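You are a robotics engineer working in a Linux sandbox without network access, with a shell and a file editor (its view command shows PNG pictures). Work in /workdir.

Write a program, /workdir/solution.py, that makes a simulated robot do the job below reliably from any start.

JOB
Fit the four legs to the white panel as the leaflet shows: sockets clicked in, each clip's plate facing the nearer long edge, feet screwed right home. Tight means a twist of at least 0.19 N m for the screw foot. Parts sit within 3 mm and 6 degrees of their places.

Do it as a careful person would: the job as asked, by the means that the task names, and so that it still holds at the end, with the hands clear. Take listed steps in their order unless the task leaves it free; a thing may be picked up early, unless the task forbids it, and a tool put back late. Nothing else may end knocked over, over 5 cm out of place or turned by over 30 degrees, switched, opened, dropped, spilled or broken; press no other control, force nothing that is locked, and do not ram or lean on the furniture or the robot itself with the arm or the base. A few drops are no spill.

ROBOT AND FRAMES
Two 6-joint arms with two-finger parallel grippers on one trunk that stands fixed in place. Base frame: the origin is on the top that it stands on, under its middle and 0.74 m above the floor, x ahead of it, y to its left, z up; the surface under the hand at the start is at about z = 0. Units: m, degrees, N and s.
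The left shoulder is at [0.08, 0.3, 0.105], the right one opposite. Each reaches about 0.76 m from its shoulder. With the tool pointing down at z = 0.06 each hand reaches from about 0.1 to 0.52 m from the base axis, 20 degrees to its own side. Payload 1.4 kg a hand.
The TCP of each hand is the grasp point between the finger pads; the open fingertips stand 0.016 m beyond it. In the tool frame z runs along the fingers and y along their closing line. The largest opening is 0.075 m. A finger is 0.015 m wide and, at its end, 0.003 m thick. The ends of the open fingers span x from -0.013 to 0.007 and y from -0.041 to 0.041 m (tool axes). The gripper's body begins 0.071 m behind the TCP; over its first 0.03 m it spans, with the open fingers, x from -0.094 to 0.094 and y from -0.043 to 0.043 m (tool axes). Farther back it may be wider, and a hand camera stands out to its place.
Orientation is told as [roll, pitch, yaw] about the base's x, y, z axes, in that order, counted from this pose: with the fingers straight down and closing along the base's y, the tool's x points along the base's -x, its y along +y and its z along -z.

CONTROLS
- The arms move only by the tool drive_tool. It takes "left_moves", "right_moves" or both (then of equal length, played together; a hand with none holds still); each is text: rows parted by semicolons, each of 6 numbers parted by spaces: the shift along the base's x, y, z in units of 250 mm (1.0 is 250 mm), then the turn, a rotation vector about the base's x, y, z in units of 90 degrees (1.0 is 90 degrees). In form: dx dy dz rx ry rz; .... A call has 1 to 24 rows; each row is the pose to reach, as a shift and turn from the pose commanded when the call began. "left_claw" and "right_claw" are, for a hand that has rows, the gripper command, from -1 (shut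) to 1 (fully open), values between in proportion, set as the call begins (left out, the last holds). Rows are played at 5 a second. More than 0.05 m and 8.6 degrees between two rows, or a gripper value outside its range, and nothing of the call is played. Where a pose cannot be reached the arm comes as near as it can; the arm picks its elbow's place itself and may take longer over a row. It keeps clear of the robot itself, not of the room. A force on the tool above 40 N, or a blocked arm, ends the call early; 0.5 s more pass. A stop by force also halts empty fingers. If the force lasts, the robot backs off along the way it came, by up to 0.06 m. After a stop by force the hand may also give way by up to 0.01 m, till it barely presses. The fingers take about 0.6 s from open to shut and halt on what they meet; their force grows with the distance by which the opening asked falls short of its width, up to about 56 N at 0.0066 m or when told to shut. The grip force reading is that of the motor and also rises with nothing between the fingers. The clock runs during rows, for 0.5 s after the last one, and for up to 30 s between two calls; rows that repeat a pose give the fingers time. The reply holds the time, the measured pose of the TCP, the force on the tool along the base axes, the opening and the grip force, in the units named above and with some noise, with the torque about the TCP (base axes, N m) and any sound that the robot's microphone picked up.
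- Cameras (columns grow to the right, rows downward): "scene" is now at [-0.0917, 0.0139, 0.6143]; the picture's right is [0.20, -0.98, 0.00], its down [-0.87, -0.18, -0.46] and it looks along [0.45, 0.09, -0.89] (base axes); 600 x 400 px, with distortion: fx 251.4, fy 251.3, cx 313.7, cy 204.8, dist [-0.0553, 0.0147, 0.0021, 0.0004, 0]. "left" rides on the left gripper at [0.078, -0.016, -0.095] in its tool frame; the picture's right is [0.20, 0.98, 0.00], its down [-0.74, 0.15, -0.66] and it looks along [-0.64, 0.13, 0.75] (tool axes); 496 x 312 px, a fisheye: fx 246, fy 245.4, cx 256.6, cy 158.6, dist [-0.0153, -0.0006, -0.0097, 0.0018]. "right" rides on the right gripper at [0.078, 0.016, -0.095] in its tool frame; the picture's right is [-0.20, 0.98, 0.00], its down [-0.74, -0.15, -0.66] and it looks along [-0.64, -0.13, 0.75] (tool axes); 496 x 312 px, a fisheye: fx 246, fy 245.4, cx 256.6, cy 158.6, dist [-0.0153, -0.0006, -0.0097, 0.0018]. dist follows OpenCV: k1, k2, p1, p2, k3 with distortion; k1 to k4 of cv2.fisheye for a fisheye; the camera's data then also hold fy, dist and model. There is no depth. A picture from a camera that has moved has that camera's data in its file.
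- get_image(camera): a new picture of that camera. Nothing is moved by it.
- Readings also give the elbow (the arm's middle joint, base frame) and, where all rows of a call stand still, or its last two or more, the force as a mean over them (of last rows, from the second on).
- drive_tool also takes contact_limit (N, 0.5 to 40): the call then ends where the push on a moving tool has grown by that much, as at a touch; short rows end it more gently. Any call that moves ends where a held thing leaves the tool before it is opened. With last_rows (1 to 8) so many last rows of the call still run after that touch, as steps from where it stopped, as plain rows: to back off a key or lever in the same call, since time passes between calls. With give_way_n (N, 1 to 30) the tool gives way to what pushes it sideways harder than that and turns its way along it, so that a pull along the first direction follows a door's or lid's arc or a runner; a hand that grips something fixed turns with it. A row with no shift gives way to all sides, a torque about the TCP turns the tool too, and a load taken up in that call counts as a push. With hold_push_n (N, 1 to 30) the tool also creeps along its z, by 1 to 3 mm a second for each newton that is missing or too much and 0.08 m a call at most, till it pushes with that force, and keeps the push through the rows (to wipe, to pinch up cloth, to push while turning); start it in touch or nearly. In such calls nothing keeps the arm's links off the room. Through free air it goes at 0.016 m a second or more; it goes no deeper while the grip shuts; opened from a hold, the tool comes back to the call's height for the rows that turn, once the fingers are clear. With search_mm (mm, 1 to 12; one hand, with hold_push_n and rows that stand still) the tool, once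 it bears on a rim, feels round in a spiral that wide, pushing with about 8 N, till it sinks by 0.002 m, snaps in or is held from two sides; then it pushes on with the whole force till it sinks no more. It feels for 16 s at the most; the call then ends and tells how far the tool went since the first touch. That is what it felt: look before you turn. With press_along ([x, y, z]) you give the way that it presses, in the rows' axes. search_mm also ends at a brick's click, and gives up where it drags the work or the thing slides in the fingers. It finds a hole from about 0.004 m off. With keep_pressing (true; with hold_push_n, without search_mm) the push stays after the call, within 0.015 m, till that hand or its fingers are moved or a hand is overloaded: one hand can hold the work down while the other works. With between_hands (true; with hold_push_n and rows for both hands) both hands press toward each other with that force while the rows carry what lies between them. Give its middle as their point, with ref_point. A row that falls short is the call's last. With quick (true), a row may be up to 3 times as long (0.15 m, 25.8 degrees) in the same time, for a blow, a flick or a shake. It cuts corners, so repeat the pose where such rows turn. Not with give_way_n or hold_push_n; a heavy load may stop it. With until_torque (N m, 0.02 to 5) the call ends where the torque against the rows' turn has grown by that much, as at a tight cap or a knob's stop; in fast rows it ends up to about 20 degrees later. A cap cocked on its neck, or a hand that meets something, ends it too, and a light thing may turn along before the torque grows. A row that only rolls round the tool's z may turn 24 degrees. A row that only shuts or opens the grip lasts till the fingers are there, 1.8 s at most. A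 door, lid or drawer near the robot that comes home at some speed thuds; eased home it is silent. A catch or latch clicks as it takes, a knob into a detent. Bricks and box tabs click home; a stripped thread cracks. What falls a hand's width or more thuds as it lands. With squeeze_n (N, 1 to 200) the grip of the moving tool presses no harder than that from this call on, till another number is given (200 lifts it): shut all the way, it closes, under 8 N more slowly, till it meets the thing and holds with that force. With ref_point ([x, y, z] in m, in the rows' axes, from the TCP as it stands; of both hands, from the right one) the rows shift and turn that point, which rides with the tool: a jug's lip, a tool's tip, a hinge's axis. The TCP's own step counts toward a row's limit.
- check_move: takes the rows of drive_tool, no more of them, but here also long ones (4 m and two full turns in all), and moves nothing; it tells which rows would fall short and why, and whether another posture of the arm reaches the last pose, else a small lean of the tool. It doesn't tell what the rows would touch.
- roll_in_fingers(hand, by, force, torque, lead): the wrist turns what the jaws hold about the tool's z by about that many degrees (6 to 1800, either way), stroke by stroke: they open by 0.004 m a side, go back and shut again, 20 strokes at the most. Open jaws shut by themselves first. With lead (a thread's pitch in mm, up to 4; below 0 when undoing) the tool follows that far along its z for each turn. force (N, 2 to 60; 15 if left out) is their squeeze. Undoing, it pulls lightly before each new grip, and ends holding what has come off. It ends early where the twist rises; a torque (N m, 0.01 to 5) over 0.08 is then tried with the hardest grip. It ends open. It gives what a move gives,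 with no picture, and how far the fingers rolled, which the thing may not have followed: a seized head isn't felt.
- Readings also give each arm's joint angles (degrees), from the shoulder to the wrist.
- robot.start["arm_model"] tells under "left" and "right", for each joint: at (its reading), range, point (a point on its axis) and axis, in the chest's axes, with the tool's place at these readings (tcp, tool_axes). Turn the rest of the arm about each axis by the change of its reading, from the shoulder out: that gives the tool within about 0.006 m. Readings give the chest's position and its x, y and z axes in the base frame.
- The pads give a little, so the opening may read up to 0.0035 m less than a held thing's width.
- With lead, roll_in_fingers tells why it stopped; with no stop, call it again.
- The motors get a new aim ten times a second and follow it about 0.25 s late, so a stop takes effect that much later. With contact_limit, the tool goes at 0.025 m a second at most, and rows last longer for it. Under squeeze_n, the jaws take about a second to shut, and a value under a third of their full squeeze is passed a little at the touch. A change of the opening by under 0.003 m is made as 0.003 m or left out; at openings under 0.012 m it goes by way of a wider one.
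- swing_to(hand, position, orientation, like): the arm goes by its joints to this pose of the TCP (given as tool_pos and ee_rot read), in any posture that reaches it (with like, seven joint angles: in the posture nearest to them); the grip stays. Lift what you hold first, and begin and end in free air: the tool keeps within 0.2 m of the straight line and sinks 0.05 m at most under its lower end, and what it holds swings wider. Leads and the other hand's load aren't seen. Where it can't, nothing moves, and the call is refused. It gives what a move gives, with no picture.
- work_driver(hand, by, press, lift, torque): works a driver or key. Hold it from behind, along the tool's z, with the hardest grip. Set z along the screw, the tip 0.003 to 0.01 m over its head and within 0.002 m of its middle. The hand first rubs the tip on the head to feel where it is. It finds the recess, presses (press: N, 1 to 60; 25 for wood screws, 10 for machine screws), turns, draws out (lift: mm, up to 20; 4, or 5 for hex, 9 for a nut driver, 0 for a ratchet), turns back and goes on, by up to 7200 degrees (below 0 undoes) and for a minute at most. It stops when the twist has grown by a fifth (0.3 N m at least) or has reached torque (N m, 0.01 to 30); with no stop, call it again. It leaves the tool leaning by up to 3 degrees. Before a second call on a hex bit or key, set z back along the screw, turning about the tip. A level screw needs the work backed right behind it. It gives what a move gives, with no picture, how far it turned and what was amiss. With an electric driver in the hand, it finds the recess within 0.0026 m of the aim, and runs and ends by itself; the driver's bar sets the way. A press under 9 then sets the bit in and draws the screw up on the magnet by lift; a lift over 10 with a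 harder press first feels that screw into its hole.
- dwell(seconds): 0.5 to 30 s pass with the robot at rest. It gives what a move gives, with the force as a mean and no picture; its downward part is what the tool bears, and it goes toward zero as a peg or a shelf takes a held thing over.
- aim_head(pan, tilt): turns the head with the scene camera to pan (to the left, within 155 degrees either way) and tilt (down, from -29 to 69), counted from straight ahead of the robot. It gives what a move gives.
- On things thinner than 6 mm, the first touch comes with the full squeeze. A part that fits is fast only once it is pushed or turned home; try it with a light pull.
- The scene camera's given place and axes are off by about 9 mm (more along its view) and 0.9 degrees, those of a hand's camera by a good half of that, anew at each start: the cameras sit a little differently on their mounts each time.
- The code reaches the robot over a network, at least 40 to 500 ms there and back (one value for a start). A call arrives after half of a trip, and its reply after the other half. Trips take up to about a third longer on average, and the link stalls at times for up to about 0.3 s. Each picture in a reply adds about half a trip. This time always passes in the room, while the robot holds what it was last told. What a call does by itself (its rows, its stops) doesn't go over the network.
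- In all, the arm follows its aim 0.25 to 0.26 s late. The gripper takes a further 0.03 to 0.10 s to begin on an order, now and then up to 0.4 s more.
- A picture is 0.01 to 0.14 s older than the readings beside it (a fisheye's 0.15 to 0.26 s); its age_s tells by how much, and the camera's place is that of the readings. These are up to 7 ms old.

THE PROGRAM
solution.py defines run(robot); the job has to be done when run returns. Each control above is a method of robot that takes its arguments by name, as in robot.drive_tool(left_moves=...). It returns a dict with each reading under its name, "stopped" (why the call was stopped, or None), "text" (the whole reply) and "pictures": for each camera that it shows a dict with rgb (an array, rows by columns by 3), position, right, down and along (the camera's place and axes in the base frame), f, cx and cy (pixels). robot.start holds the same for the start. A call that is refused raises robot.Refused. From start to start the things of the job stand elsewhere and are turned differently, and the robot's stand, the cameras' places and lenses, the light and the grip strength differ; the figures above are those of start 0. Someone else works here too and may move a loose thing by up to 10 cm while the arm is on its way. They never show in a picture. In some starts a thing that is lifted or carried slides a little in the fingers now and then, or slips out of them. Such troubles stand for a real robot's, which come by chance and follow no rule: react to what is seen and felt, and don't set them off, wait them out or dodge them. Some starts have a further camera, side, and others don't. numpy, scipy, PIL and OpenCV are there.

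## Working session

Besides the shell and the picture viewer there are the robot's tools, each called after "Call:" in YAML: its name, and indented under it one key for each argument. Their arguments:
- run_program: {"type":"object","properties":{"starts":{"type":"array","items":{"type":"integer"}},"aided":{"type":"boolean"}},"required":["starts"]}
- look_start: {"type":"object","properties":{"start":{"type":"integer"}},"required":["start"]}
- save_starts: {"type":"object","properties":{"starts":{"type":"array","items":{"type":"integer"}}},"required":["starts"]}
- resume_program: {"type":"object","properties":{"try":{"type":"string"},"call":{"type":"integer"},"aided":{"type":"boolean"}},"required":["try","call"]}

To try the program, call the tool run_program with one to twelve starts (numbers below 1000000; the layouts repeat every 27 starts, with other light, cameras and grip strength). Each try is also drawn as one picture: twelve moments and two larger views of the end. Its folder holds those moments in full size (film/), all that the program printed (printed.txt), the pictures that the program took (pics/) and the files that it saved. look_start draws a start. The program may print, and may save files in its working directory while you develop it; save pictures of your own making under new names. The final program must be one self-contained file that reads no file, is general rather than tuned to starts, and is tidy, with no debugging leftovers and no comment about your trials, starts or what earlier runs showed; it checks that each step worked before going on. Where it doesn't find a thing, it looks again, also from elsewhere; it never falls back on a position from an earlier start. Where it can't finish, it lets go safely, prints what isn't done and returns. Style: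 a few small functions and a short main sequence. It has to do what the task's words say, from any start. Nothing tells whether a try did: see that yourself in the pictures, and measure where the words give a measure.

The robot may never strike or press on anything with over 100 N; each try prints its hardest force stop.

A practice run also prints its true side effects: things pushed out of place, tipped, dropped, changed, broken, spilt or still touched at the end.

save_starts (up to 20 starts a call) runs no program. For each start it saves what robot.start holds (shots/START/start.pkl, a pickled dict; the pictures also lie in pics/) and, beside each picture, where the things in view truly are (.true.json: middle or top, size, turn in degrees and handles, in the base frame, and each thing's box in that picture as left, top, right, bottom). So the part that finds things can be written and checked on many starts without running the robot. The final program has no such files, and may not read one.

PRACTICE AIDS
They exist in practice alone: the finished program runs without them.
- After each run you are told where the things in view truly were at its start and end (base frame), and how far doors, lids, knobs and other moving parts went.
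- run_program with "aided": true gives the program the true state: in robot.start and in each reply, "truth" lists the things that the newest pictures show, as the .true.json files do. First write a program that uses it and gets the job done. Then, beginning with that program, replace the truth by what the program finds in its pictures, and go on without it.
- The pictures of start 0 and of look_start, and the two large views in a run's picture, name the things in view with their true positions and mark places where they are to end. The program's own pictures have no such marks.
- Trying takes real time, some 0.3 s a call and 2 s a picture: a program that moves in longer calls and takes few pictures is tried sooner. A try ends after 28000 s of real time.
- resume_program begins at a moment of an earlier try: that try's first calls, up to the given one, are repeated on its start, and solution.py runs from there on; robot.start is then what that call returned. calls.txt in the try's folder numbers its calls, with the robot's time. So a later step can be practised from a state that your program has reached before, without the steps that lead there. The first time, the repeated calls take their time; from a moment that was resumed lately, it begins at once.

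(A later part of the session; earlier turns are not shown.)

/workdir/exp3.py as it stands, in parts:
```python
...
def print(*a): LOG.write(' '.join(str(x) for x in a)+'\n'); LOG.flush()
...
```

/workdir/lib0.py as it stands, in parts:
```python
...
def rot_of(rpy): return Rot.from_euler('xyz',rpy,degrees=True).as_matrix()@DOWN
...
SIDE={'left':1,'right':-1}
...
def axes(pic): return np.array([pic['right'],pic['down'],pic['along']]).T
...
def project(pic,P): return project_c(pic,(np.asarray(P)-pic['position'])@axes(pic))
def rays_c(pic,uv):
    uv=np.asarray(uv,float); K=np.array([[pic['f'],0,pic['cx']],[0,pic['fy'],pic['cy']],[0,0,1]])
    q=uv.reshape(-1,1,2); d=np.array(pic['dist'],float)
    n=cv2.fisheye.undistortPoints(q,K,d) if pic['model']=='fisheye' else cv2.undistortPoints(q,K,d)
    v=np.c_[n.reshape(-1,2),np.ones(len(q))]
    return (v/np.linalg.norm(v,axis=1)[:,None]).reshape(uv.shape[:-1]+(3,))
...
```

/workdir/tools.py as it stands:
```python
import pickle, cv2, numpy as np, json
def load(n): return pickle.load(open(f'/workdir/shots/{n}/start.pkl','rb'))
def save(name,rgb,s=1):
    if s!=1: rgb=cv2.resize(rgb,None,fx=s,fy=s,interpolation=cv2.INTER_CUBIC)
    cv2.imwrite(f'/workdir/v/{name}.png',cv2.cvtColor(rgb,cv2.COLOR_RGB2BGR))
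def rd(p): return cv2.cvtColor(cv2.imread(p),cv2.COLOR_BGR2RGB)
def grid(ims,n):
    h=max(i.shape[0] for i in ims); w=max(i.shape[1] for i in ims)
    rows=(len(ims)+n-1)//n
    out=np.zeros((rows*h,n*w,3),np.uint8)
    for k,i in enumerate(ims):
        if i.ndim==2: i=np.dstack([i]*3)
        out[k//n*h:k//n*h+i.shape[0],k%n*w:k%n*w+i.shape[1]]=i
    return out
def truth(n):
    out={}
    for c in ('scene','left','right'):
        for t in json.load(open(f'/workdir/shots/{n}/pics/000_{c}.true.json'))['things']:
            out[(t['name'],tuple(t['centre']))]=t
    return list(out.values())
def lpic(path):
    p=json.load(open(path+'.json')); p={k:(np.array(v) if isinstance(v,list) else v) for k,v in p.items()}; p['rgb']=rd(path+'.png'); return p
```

View /workdir/v/a.png

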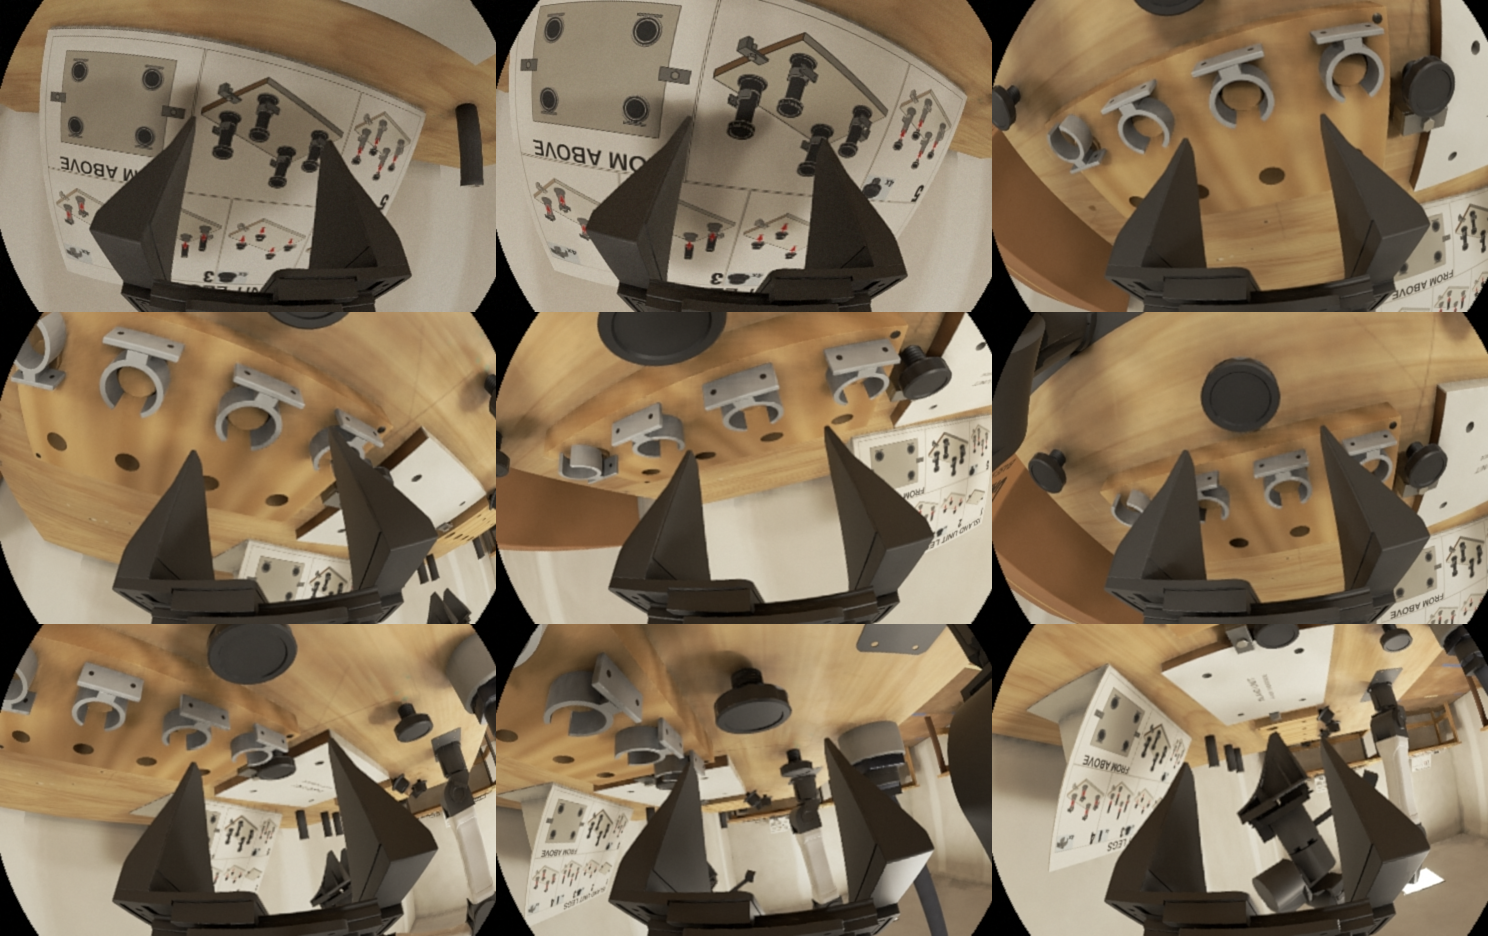

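View /workdir/v/b.png

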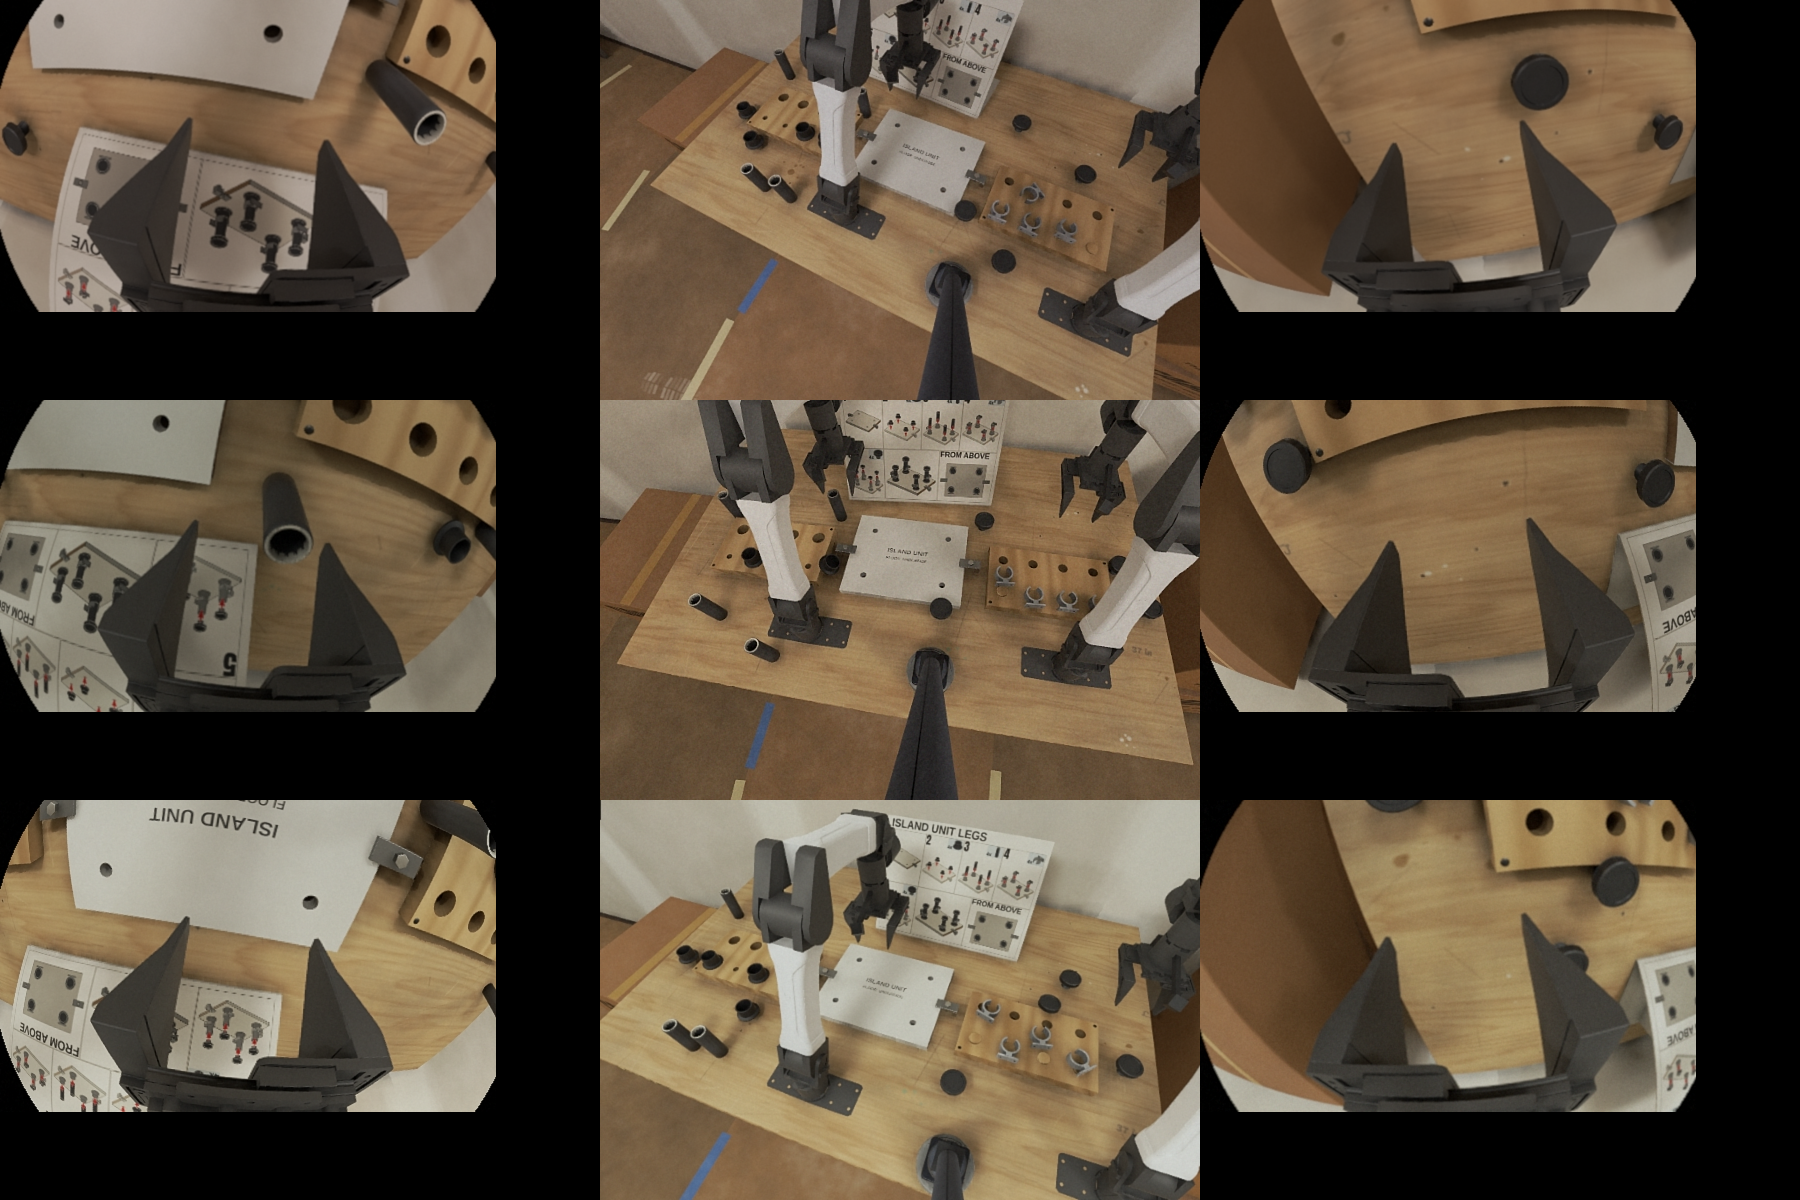

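```bash
cd /workdir; python -c "
from lib0 import *
from tools import *
log,pics=pickle.load(open('runs/005_start0/log.pkl','rb'))
print([(i,p['hand'][0],p['reading'][p['hand']+'_grip_width']) for i,p in enumerate(pics)])
p=pics[3]; print({k:v for k,v in p.items() if k not in('rgb','truth','reading')}); print(p['reading'])
save('a',grid([p['rgb'][90:230,120:400] for p in pics[:36:3]],3),2)
"
```

```text
[(0, 'l', 0.0749), (1, 'l', 0.049), (2, 'l', 0.0381), (3, 'l', 0.0189), (4, 'l', 0.0), (5, 'l', 0.0749), (6, 'l', 0.0486), (7, 'l', 0.0378), (8, 'l', 0.0189), (9, 'l', 0.0), (10, 'l', 0.0749), (11, 'l', 0.049), (12, 'l', 0.0381), (13, 'l', 0.0189), (14, 'l', 0.0), (15, 'l', 0.0749), (16, 'l', 0.049), (17, 'l', 0.0381), (18, 'l', 0.0189), (19, 'l', 0.0), (20, 'l', 0.0749), (21, 'l', 0.049), (22, 'l', 0.0378), (23, 'l', 0.0189), (24, 'l', 0.0), (25, 'l', 0.0749), (26, 'l', 0.049), (27, 'l', 0.0381), (28, 'l', 0.0189), (29, 'l', 0.0), (30, 'l', 0.0745), (31, 'l', 0.0486), (32, 'l', 0.0378), (33, 'l', 0.0185), (34, 'l', 0.0), (35, 'l', 0.0749), (36, 'l', 0.049), (37, 'l', 0.0378), (38, 'l', 0.0189), (39, 'l', 0.0), (40, 'l', 0.0749), (41, 'l', 0.049), (42, 'l', 0.0381), (43, 'l', 0.0189), (44, 'l', 0.0), (45, 'r', 0.0749), (46, 'r', 0.049), (47, 'r', 0.0381), (48, 'r', 0.0189), (49, 'r', 0.0), (50, 'r', 0.0749), (51, 'r', 0.049), (52, 'r', 0.0381), (53, 'r', 0.0189), (54, 'r', 0.0), (55, 'r', 0.0749), (56, 'r', 0.049), (57, 'r', 0.0381), (58, 'r', 0.0189), (59, 'r', 0.0), (60, 'r', 0.0749), (61, 'r', 0.049), (62, 'r', 0.0381), (63, 'r', 0.0189), (64, 'r', 0.0), (65, 'r', 0.0745), (66, 'r', 0.0486), (67, 'r', 0.0378), (68, 'r', 0.0185), (69, 'r', 0.0)]
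{'position': array([0.2999, 0.3592, 0.2419]), 'right': array([0.9715, 0.1614, 0.174 ]), 'down': array([-0.0509, -0.5747,  0.8168]), 'along': array([ 0.2318, -0.8023, -0.55  ]), 'f': 246.0, 'cx': 256.6, 'cy': 158.6, 'fy': 245.4, 'dist': array([-0.0153, -0.0006, -0.0097,  0.0018]), 'model': 'fisheye', 'age_s': 0.195, 'hand': 'left', 'tag': ''}
{'stopped': None, 'text': "t: 51.1\nleft_tool_pos: [0.3284, 0.2614, 0.1716]\nleft_ee_rot: [13.1, -12.4, -95.1]\nleft_wrist_force: [-1.4, -1.1, -1.6]\nleft_mean force: [-1.64, -0.22, -1.53]\nleft_torque: [-0.01, -0.05, 0.02]\nleft_grip_width: 0.0189\nleft_gripper_force: 0.0\nleft_joint angles: [10.7, -11.5, 0.0, 104.5, 72.4, 79.3, -81.6]\nleft_elbow: [0.028, 0.306, 0.3641]\nright_tool_pos: [0.3972, -0.2957, 0.1209]\nright_ee_rot: [0.5, 1.6, 0.0]\nright_wrist_force: [0.4, -0.3, 0.3]\nright_mean force: [-0.06, 0.1, 0.16]\nright_torque: [0.01, -0.04, 0.02]\nright_grip_width: 0.0749\nright_gripper_force: 0.1\nright_joint angles: [0.4, 26.1, 0.0, 73.6, 81.9, 89.5, 0.4]\nright_elbow: [0.196, -0.2989, 0.3419]\nleft joints allow a turn about the tool's z of: [30.0, -210.0]\nchest position: [-0.0, -0.0, 0.1049]\nchest axes: [[1.0, 0.0, 0.0], [0.0, 1.0, 0.0], [0.0, 0.0, 1.0]]\nhead pan, tilt: [11.5, 62.5]", 't': 51.1, 'left_tool_pos': [0.3284, 0.2614, 0.1716], 'left_ee_rot': [13.1, -12.4, -95.1], 'left_wrist_force': [-1.4, -1.1, -1.6], 'left_mean force': [-1.64, -0.22, -1.53], 'left_torque': [-0.01, -0.05, 0.02], 'left_grip_width': 0.0189, 'left_gripper_force': 0.0, 'left_joint angles': [10.7, -11.5, 0.0, 104.5, 72.4, 79.3, -81.6], 'left_elbow': [0.028, 0.306, 0.3641], 'right_tool_pos': [0.3972, -0.2957, 0.1209], 'right_ee_rot': [0.5, 1.6, 0.0], 'right_wrist_force': [0.4, -0.3, 0.3], 'right_mean force': [-0.06, 0.1, 0.16], 'right_torque': [0.01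, -0.04, 0.02], 'right_grip_width': 0.0749, 'right_gripper_force': 0.1, 'right_joint angles': [0.4, 26.1, 0.0, 73.6, 81.9, 89.5, 0.4], 'right_elbow': [0.196, -0.2989, 0.3419], "left joints allow a turn about the tool's z of": [30.0, -210.0], 'chest position': [-0.0, -0.0, 0.1049], 'chest axes': [[1.0, 0.0, 0.0], [0.0, 1.0, 0.0], [0.0, 0.0, 1.0]], 'head pan, tilt': [11.5, 62.5], 'truth': [{'name': 'leg tube', 'centre': [0.125, 0.189, 0.048], 'size': [0.032, 0.032, 0.095], 'yaw': -131.0, 'tilt': 0, 'foot_top_z': [0.0, 0.095]}, {'name': 'plinth clip', 'centre': [0.259, -0.095, 0.035], 'size': [0.044, 0.048, 0.018], 'yaw': -90.0, 'tilt': 0, 'foot_top_z': [0.026, 0.044]}, {'name': 'leg tube', 'centre': [0.393, 0.677, 0.048], 'size': [0.032, 0.032, 0.095], 'yaw': 156.0, 'tilt': 0, 'foot_top_z': [0.0, 0.095]}, {'name': 'plinth clip', 'centre': [0.262, -0.171, 0.035], 'size': [0.044, 0.048, 0.018], 'yaw': -80.0, 'tilt': 0, 'foot_top_z': [0.026, 0.044]}, {'name': 'leg tube', 'centre': [0.189, 0.696, 0.048], 'size': [0.032, 0.032, 0.095], 'yaw': 146.0, 'tilt': 0, 'foot_top_z': [0.0, 0.095]}, {'name': 'plinth clip', 'centre': [0.259, -0.245, 0.035], 'size': [0.044, 0.048, 0.018], 'yaw': -90.0, 'tilt': 0, 'foot_top_z': [0.026, 0.044]}, {'name': 'leg tube', 'centre': [0.482, 0.544, 0.048], 'size': [0.032, 0.032, 0.095], 'yaw': 68.0, 'tilt': 0, 'foot_top_z': [0.0, 0.095]}, {'name': 'plinth clip', 'centre': [0.287, -0.333, 0.038], 'size': [0.044, 0.048, 0.018], 'yaw': 174.0, 'tilt': 9, 'foot_top_z': [0.026, 0.051]}, {'name': 'leg socket', 'centre': [0.293, 0.329, 0.02], 'size': [0.054, 0.054, 0.04], 'yaw': -53.0, 'tilt': 29, 'foot_top_z': [-0.016, 0.056]}, {'name': 'screw foot', 'centre': [0.409, -0.085, 0.02], 'size': [0.051, 0.051, 0.038], 'yaw': 80.0, 'tilt': 8, 'foot_top_z': [-0.003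, 0.043]}, {'name': 'leg socket', 'centre': [0.169, 0.42, 0.02], 'size': [0.054, 0.054, 0.04], 'yaw': 172.0, 'tilt': 0, 'foot_top_z': [0.0, 0.04]}, {'name': 'screw foot', 'centre': [0.209, -0.016, 0.019], 'size': [0.051, 0.051, 0.038], 'yaw': 143.0, 'tilt': 0, 'foot_top_z': [0.0, 0.038]}, {'name': 'leg socket', 'centre': [0.357, 0.473, 0.034], 'size': [0.054, 0.054, 0.04], 'yaw': 44.0, 'tilt': 0, 'foot_top_z': [0.014, 0.054]}, {'name': 'screw foot', 'centre': [0.435, -0.28, 0.019], 'size': [0.051, 0.051, 0.038], 'yaw': 100.0, 'tilt': 0, 'foot_top_z': [0.0, 0.038]}, {'name': 'leg socket', 'centre': [0.265, 0.62, 0.034], 'size': [0.054, 0.054, 0.04], 'yaw': -90.0, 'tilt': 0, 'foot_top_z': [0.014, 0.054]}, {'name': 'screw foot', 'centre': [0.369, -0.441, 0.019], 'size': [0.051, 0.051, 0.038], 'yaw': -101.0, 'tilt': 0, 'foot_top_z': [0.0, 0.038]}]}
```

View /workdir/v/a.png

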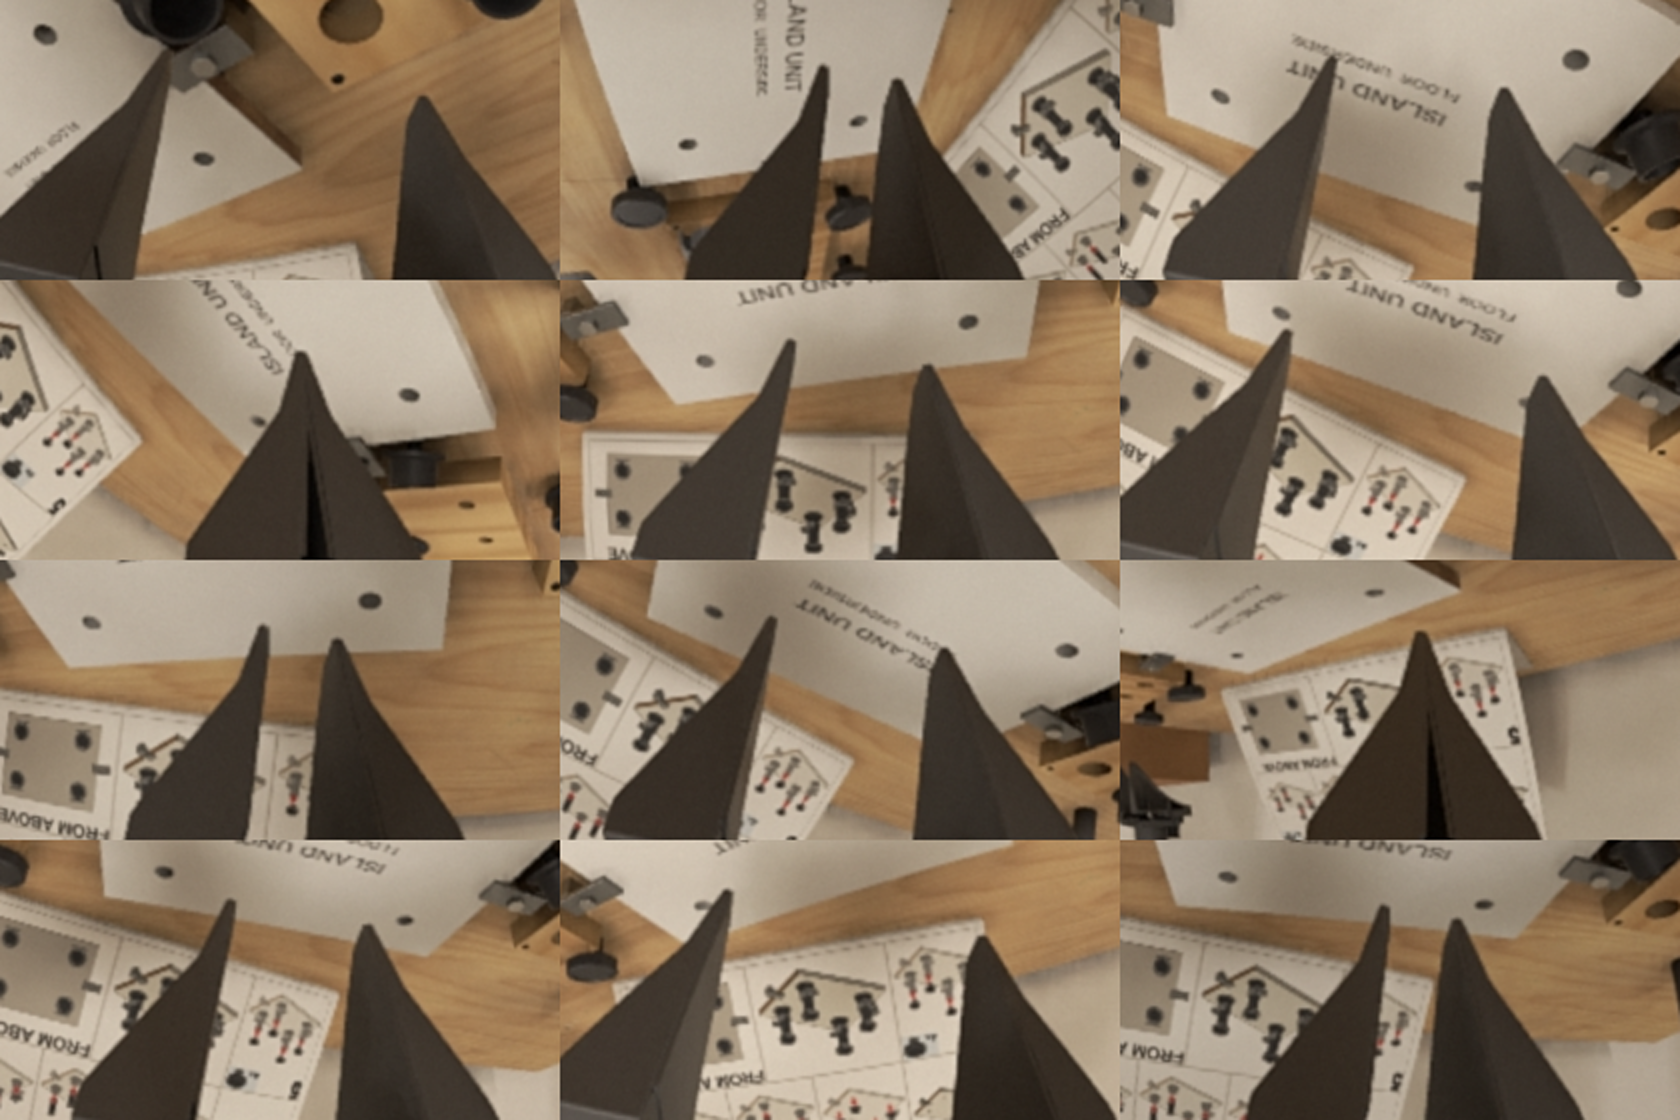

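```bash
cd /workdir; cat > tip1.py <<'E'
from lib0 import *
from tools import *
from scipy import ndimage as ndi
from scipy.optimize import least_squares
def tip(g,guess):
    x0,y0=np.int32(guess)-[25,25]; a=cv2.resize(g[y0:y0+60,x0:x0+50].astype(np.float32),None,fx=4,fy=4,interpolation=cv2.INTER_CUBIC)
    lo,hi=np.percentile(a[-40:],15),np.percentile(a[:120],50)
    lab,n=ndi.label(a<(lo+hi)/2); k=np.bincount(lab[-1][lab[-1]>0]).argmax(); v,u=np.nonzero(lab==k)
    top=v.min(); return np.array([u[v<top+8].mean(),top-0.5])/4-0.375+[x0,y0], (v<top+40).sum()/16
def solve(p,g,t,R):
    u=project(p,t+np.array([[0.005,-0.0385,0.017],[0.005,0.0385,0.017]])@R.T)
    (a,na),(b,nb)=tip(g,u[0]),tip(g,u[1])
    d=rays_c(p,np.array([a,b]))@axes(p).T@R; c=(p['position']-t)@R
    r=least_squares(lambda x:np.r_[np.cross(x+[0,-0.0385,0]-c,d[0]),np.cross(x+[0,0.0385,0]-c,d[1])]*1e3,np.zeros(3))
    return np.r_[r.x*1e3,np.linalg.norm(r.fun),c*1e3,na,nb]
for h in SIDE:
    out=[]
    for n in list(range(29))+[54]:
        s=load(n); p=s['pictures'][h]; t=np.array(s[h+'_tool_pos']); R=rot_of(s[h+'_ee_rot'])
        out.append(solve(p,p['rgb'][...,0],t,R))
    out=np.array(out); print(np.round(out[:10],1)); out=out[out[:,7:].max(1)<110]; print(h,len(out),'mean',out.mean(0),'\n sd',out.std(0),'\n',np.median(out,0))
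    print(Rot.from_matrix([rot_of(load(n)[h+'_ee_rot']).T@axes(load(n)['pictures'][h]) for n in range(27)]).mean().as_rotvec(degrees=True))
    for n in (0,8,26):
        log,pics=pickle.load(open(f'runs/005_start{n}/log.pkl','rb'))
        ps=[p for p in pics if p['hand']==h and p['reading'][h+'_grip_width']>0.07]; p=ps[0]
        print(n,np.round(solve(p,np.percentile([p['rgb'][...,0] for p in ps],60,axis=0),np.array(p['reading'][h+'_tool_pos']),rot_of(p['reading'][h+'_ee_rot'])),1))
E
python tip1.py; python cal4.py
```

```text
0 off panel [-7.3   2.    0.   -1.12  1.33  0.69  1.52  0.49  1.02  0.   -0.15]
    l rms 0.43 q [-1.4  0.2 -0.7 -1.7 -2.7  3.8] cam [  5.7  -6.3 -12.    0.3  -0.3   0.1] g [0. 0. 0. 0. 0.] b [0. 0. 0. 0. 0. 0.]
    r rms 0.61 q [-1.   0.7  0.1 -0.4 -0.7  1.4] cam [-3.4  1.1 -5.3  0.5 -0.2 -0. ] g [0. 0. 0. 0. 0.] b [0. 0. 0. 0. 0. 0.]
0 off+b panel [-7.13  1.34  0.   -1.17  1.33  0.76  1.52  0.52  1.09  0.   -0.15]
    l rms 0.35 q [-1.4  0.4 -1.1 -1.4 -2.5  3.8] cam [  6.5  -7.1 -10.9   0.1  -0.3   0.1] g [0. 0. 0. 0. 0.] b [-0.17  0.   -0.02 -0.06 -0.06 -0.04]
    r rms 0.39 q [-1.1  0.6  0.2 -0.3 -0.7  1.2] cam [-3.5  1.1 -4.9  0.5 -0.3  0.2] g [0. 0. 0. 0. 0.] b [-0.15 -0.    0.    0.01 -0.08 -0.08]
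0 off+g+b panel [-6.18  1.98  0.   -0.98  1.3   0.84  1.59  0.56  1.1   0.   -0.13]
    l rms 0.33 q [-1.1  0.6 -2.2 -1.1 -2.5  3.7] cam [  6.5  -7.1 -10.1   0.1  -0.3   0.2] g [-0.03  0.14 -0.21  0.35  3.29] b [-0.18  0.01 -0.03 -0.07 -0.07 -0.04]
    r rms 0.32 q [-0.9  1.  -1.4  0.3 -0.5  1. ] cam [-2.3  0.7 -1.5  0.4 -0.3  0.4] g [-0.04  0.1   0.45  0.74 -0.37] b [-0.14  0.   -0.01  0.05 -0.07 -0.07]
0 off+g+b+f+z panel [-6.08  2.04 -3.84 -0.97  1.3   0.88  1.55  0.58  1.07 -0.12 -0.13]
    l rms 0.33 q [-1.1  0.5 -1.  -1.7 -2.5  3.7] cam [ 6.7 -7.2 -7.8  0.1 -0.3  0.2] g [-0.02  0.04  0.06  0.77  1.34] b [-0.17  0.01 -0.03 -0.07 -0.06 -0.04]
    r rms 0.32 q [-0.9  1.  -0.  -0.4 -0.5  1. ] cam [-2.   0.6  0.1  0.4 -0.4  0.3] g [-0.04 -0.04  0.7   1.03 -0.47] b [-0.14  0.   -0.01  0.05 -0.08 -0.07]
8 off panel [-13.5    2.63   0.     0.42   1.12  -0.06   0.89   0.     0.55   0.    -0.13]
    l rms 0.53 q [ 0.6 -0.2  0.6 -0.7  1.   3. ] cam [ 1.7 -2.6 -3.8 -0.2 -0.5 -0.1] g [0. 0. 0. 0. 0.] b [0. 0. 0. 0. 0. 0.]
    r rms 0.70 q [ 0.4  0.7 -0.4 -0.6  0.   5.3] cam [ 4.8 -3.8 -5.6  0.1 -0.8 -0. ] g [0. 0. 0. 0. 0.] b [0. 0. 0. 0. 0. 0.]
8 off+b panel [-13.86   1.34   0.     0.24   1.05   0.     0.8   -0.03   0.5    0.    -0.1 ]
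    l rms 0.46 q [ 0.4 -0.1  0.5 -0.7  1.   2.8] cam [ 2.  -2.7 -3.5 -0.2 -0.5  0. ] g [0. 0. 0. 0. 0.] b [-0.13 -0.01 -0.01 -0.02 -0.04 -0.04]
    r rms 0.47 q [ 0.4  0.3  0.5 -1.2 -0.   5.1] cam [ 3.6 -3.1 -7.   0.2 -0.7  0.2] g [0. 0. 0. 0. 0.] b [-0.11  0.01 -0.05  0.07 -0.02  0.02]
8 off+g+b panel [-15.72   2.53   0.     0.3    1.07  -0.91  -0.2   -0.48  -0.12   0.    -0.15]
    l rms 0.44 q [ 0.4 -0.8  1.6 -0.8  1.   2.8] cam [ 1.5 -2.8 -2.7 -0.2 -0.5  0. ] g [ 0.08 -0.11  0.3   0.24 -0.41] b [-0.12 -0.03 -0.01 -0.02 -0.04 -0.04]
    r rms 0.33 q [ 0.6 -0.7  3.9 -2.  -0.1  5.2] cam [ 1.8 -2.2 -2.4  0.3 -0.5  0.2] g [ 0.05 -0.55  1.45  1.03 -0.09] b [-0.13  0.03 -0.04  0.07 -0.05 -0.04]
8 off+g+b+f+z panel [-15.79   2.51   2.35   0.3    1.07  -0.95  -0.22  -0.49  -0.13   0.09  -0.15]
    l rms 0.44 q [ 0.4 -0.7  0.9 -0.5  1.   2.8] cam [ 1.3 -2.8 -3.8 -0.2 -0.5  0. ] g [ 0.08 -0.05  0.15  0.09 -0.27] b [-0.12 -0.02 -0.01 -0.02 -0.04 -0.05]
    r rms 0.33 q [ 0.6 -0.7  3.1 -1.7 -0.1  5.2] cam [ 1.6 -2.2 -3.6  0.3 -0.5  0.2] g [ 0.05 -0.47  1.3   0.83 -0.08] b [-0.13  0.03 -0.04  0.07 -0.05 -0.04]
26 off panel [-22.32  -6.7    0.    -1.24   1.39   0.24   1.26   0.4    0.97   0.    -0.23]
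    l rms 0.52 q [-1.2  0.1  0.1  0.9  0.5  1. ] cam [ 1.1 -2.  -1.1 -0.2 -0.6 -0.3] g [0. 0. 0. 0. 0.] b [0. 0. 0. 0. 0. 0.]
    r rms 0.56 q [-1.7  0.4  1.   4.2  0.6 -4.6] cam [-0.2  3.  -3.6 -0.4  0.5 -0.1] g [0. 0. 0. 0. 0.] b [0. 0. 0. 0. 0. 0.]
26 off+b panel [-22.93  -8.98   0.    -1.66   1.26   0.5    1.37   0.45   0.98   0.    -0.17]
    l rms 0.45 q [-1.6  0.3 -0.2  1.   0.5  0.8] cam [ 1.5 -2.  -0.8 -0.2 -0.7 -0.2] g [0. 0. 0. 0. 0.] b [-0.14 -0.03 -0.01 -0.01 -0.05 -0.03]
    r rms 0.39 q [-1.8  0.2  1.4  4.1  0.7 -4.3] cam [ 0.6  3.6 -5.  -0.3  0.5 -0.2] g [0. 0. 0. 0. 0.] b [-0.13  0.01  0.01  0.07 -0.04 -0.08]
26 off+g+b panel [-23.82  -9.25   0.    -1.81   1.24  -0.02   0.81   0.17   0.61   0.    -0.18]
    l rms 0.43 q [-1.7  0.1 -0.5  1.2  0.5  0.8] cam [ 1.3 -1.9  1.3 -0.2 -0.7 -0.1] g [ 0.03  0.03  0.21  0.45 -0.44] b [-0.13 -0.03 -0.01 -0.01 -0.06 -0.04]
    r rms 0.36 q [-1.8 -0.3  1.9  4.2  0.6 -4.1] cam [ 0.8  4.1 -1.7 -0.2  0.5 -0.3] g [ 0.04 -0.13  0.53  0.9  -0.02] b [-0.14  0.01  0.02  0.04 -0.05 -0.1 ]
26 off+g+b+f+z panel [-23.92  -9.31   1.44  -1.83   1.26  -0.07   0.76   0.15   0.59  -0.14  -0.19]
    l rms 0.43 q [-1.7  0.1 -0.8  1.4  0.5  0.8] cam [ 0.8 -1.9  1.  -0.3 -0.6 -0.1] g [ 0.03  0.06  0.12  0.31 -0.32] b [-0.13 -0.02 -0.01 -0.01 -0.06 -0.05]
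    r rms 0.36 q [-1.7 -0.3  1.4  4.4  0.6 -4. ] cam [ 0.3  4.2 -1.9 -0.2  0.6 -0.3] g [ 0.04 -0.09  0.45  0.74 -0.  ] b [-0.15  0.01  0.01  0.04 -0.05 -0.1 ]Traceback (most recent call last):
  File "/workdir/tip1.py", line 20, in <module>
    out.append(solve(p,p['rgb'][...,0],t,R))
               ~~~~~^^^^^^^^^^^^^^^^^^^^^^^
  File "/workdir/tip1.py", line 12, in solve
    (a,na),(b,nb)=tip(g,u[0]),tip(g,u[1])
                              ~~~^^^^^^^^
  File "/workdir/tip1.py", line 8, in tip
    lab,n=ndi.label(a<(lo+hi)/2); k=np.bincount(lab[-1][lab[-1]>0]).argmax(); v,u=np.nonzero(lab==k)
                                    ~~~~~~~~~~~~~~~~~~~~~~~~~~~~~~~~~~~~~~^^
ValueError: attempt to get argmax of an empty sequence
```

```bash
cd /workdir; python - <<'E'
from lib0 import *
from tools import *
ims=[]
for n in range(12):
  for h in SIDE:
    s=load(n); p=s['pictures'][h]; t=np.array(s[h+'_tool_pos']); R=rot_of(s[h+'_ee_rot'])
    u=project(p,t+np.array([[0.005,-0.0385,0.017],[0.005,0.0385,0.017]])@R.T)
    im=p['rgb'].copy()
    for x in u: cv2.circle(im,tuple(np.int32(x)),2,(255,0,0),-1)
    ims.append(im[80:200,140:380])
    if n<3: print(u,(p['position']-t)@R, p['f'],p['cx'],p['cy'])
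save('a',grid(ims,6),1)
E
```

```text
[[189.2395 114.9352]
 [323.5852 138.2526]] [ 0.0773 -0.0165 -0.0954] 246.0 256.6 158.6
[[190.4002 137.0793]
 [325.9735 113.9664]] [ 0.0766  0.0151 -0.0948] 246.0 256.6 158.6
[[189.8798 115.3818]
 [324.2619 138.5099]] [ 0.0776 -0.0168 -0.0951] 246.0 256.6 158.6
[[191.8207 139.6308]
 [326.8269 116.5021]] [ 0.0781  0.0148 -0.0945] 246.0 256.6 158.6
[[190.055  116.2055]
 [324.0157 139.1484]] [ 0.0782 -0.0165 -0.0954] 246.0 256.6 158.6
[[191.9242 140.235 ]
 [326.4337 117.0748]] [ 0.0787  0.0151 -0.0946] 246.0 256.6 158.6
```

View /workdir/v/a.png

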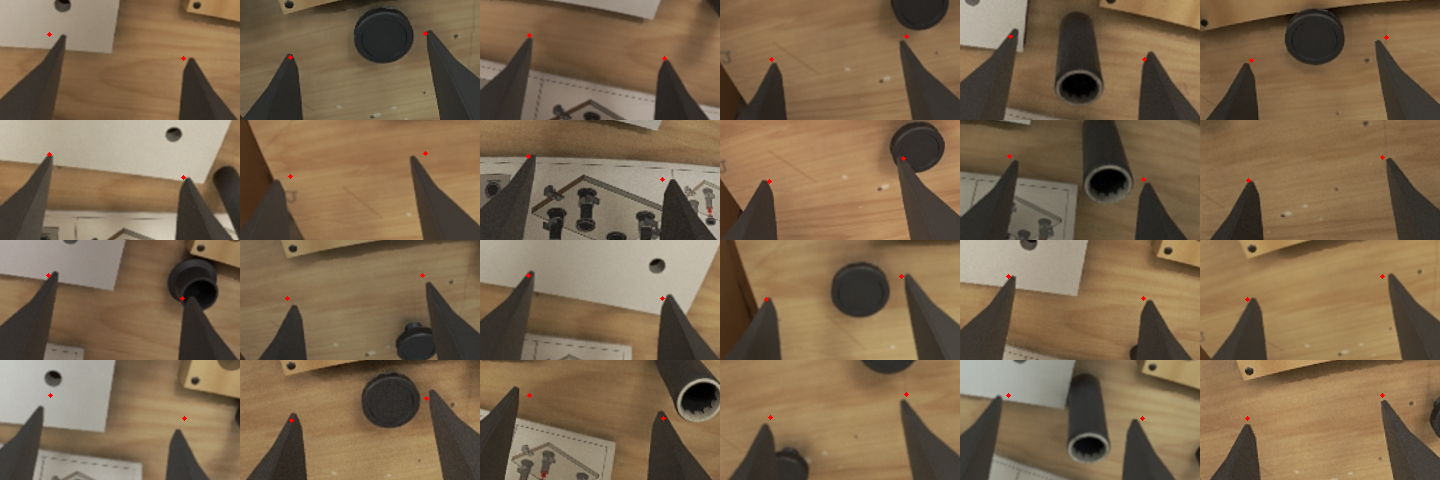

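```bash
cd /workdir; python - <<'E'
import re
s=open('tip1.py').read()
s=s.replace("x0,y0=np.int32(guess)-[25,25]; a=cv2.resize(g[y0:y0+60,x0:x0+50]","x0,y0=np.int32(guess)-[45,25]; a=cv2.resize(g[y0:y0+75,x0:x0+90]")
s=s.replace("lo,hi=np.percentile(a[-40:],15),np.percentile(a[:120],50)","lo,hi=np.percentile(a[-20:],10),np.percentile(a[:160],60)")
open('tip1.py','w').write(s)
E
python tip1.py
```

```text
[[  3.6   6.8  22.    0.2  77.3 -16.5 -95.4  75.9  92.9]
 [  5.8   0.1  14.4   0.3  77.6 -16.8 -95.1  79.2  95.2]
 [  6.   11.9  37.9   8.9  78.2 -16.5 -95.4 293.6  94.2]
 [ 24.9   3.9  -3.7   7.7  77.6 -16.  -95.6  81.6  98.7]
 [  0.2  13.4  32.7   3.9  78.1 -16.  -95.1 314.6  96.9]
 [  3.2   3.3  17.6   0.   78.  -16.1 -95.3  83.   93.8]
 [ 16.8   3.1  16.    9.2  77.9 -15.6 -95.3 181.2 499.7]
 [ 10.2   1.8  14.7   0.2  78.  -15.6 -95.5  83.6  92.5]
 [  7.2   2.5  14.5   0.3  77.9 -16.  -95.1  79.6  94.1]
 [  1.4  -4.2  11.    0.3  77.7 -16.8 -95.4  83.6  91.4]]
left 21 mean [  9.2345   0.123   12.3058   0.9426  77.8387 -16.1512 -95.3256  85.1399  95.0298] 
 sd [6.5421 3.7538 7.6658 2.152  0.3172 0.397  0.1659 5.6584 3.4916] 
 [  7.2469   0.0995  12.6465   0.2921  77.8127 -16.0655 -95.3074  83.6875  94.75  ]
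[-34.3521 -27.9688  74.6962]
0 [  3.2   7.2  22.    0.1  77.1 -16.  -95.3  72.5  93.8]
8 [  7.1   2.6  14.5   0.1  77.9 -15.9 -95.5  83.2  91.1]
26 [  9.    0.5  12.5   0.1  78.1 -16.5 -95.2  81.3  95. ]
[[  9.2   1.4  14.5   0.1  76.6  15.1 -94.8  95.4  86.6]
 [ -0.2  -1.8  21.8   0.4  78.1  14.8 -94.5  87.3  76.6]
 [  3.6  -4.8  18.    0.   78.7  15.1 -94.6  89.9  80.5]
 [ 26.   -8.6  -0.3  11.8  76.6  15.4 -94.6 180.3  79.6]
 [ 22.    5.5   2.6   7.1  79.   16.9 -94.5 112.5 508.7]
 [  7.2   2.8  13.2   0.2  78.3  17.5 -94.8  89.4  82.1]
 [  1.    2.9  15.5   0.3  76.9  17.2 -94.4  91.8  82.6]
 [ 30.2  -1.3  -7.2  10.1  77.8  17.9 -94.5 264.1  86.6]
 [  7.    4.4  15.2   0.3  77.5  17.3 -94.7  92.   86.5]
 [ 10.6   3.   16.5   0.1  79.2  15.  -94.5  93.4  84.8]]
right 21 mean [  5.9553  -0.2949  13.8795   0.5879  77.8292  16.1299 -94.5341  89.8571  82.0833] 
 sd [ 7.0434  3.5162  7.409   1.4275  0.973   1.0066  0.243  13.0779  3.4566] 
 [  5.1674  -0.2919  15.1666   0.2578  77.8446  16.1857 -94.5608  92.      82.4375]
[-29.5066 -36.2535  96.8188]
0 [ 11.    1.1  14.7   0.2  78.3  14.6 -94.6  92.2  84. ]
8 [  6.2   3.4  16.    0.3  77.   16.3 -94.   90.9  83.9]
26 [  5.1  -2.4  13.4   0.4  78.3  17.1 -95.5  86.1  78.4]
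```

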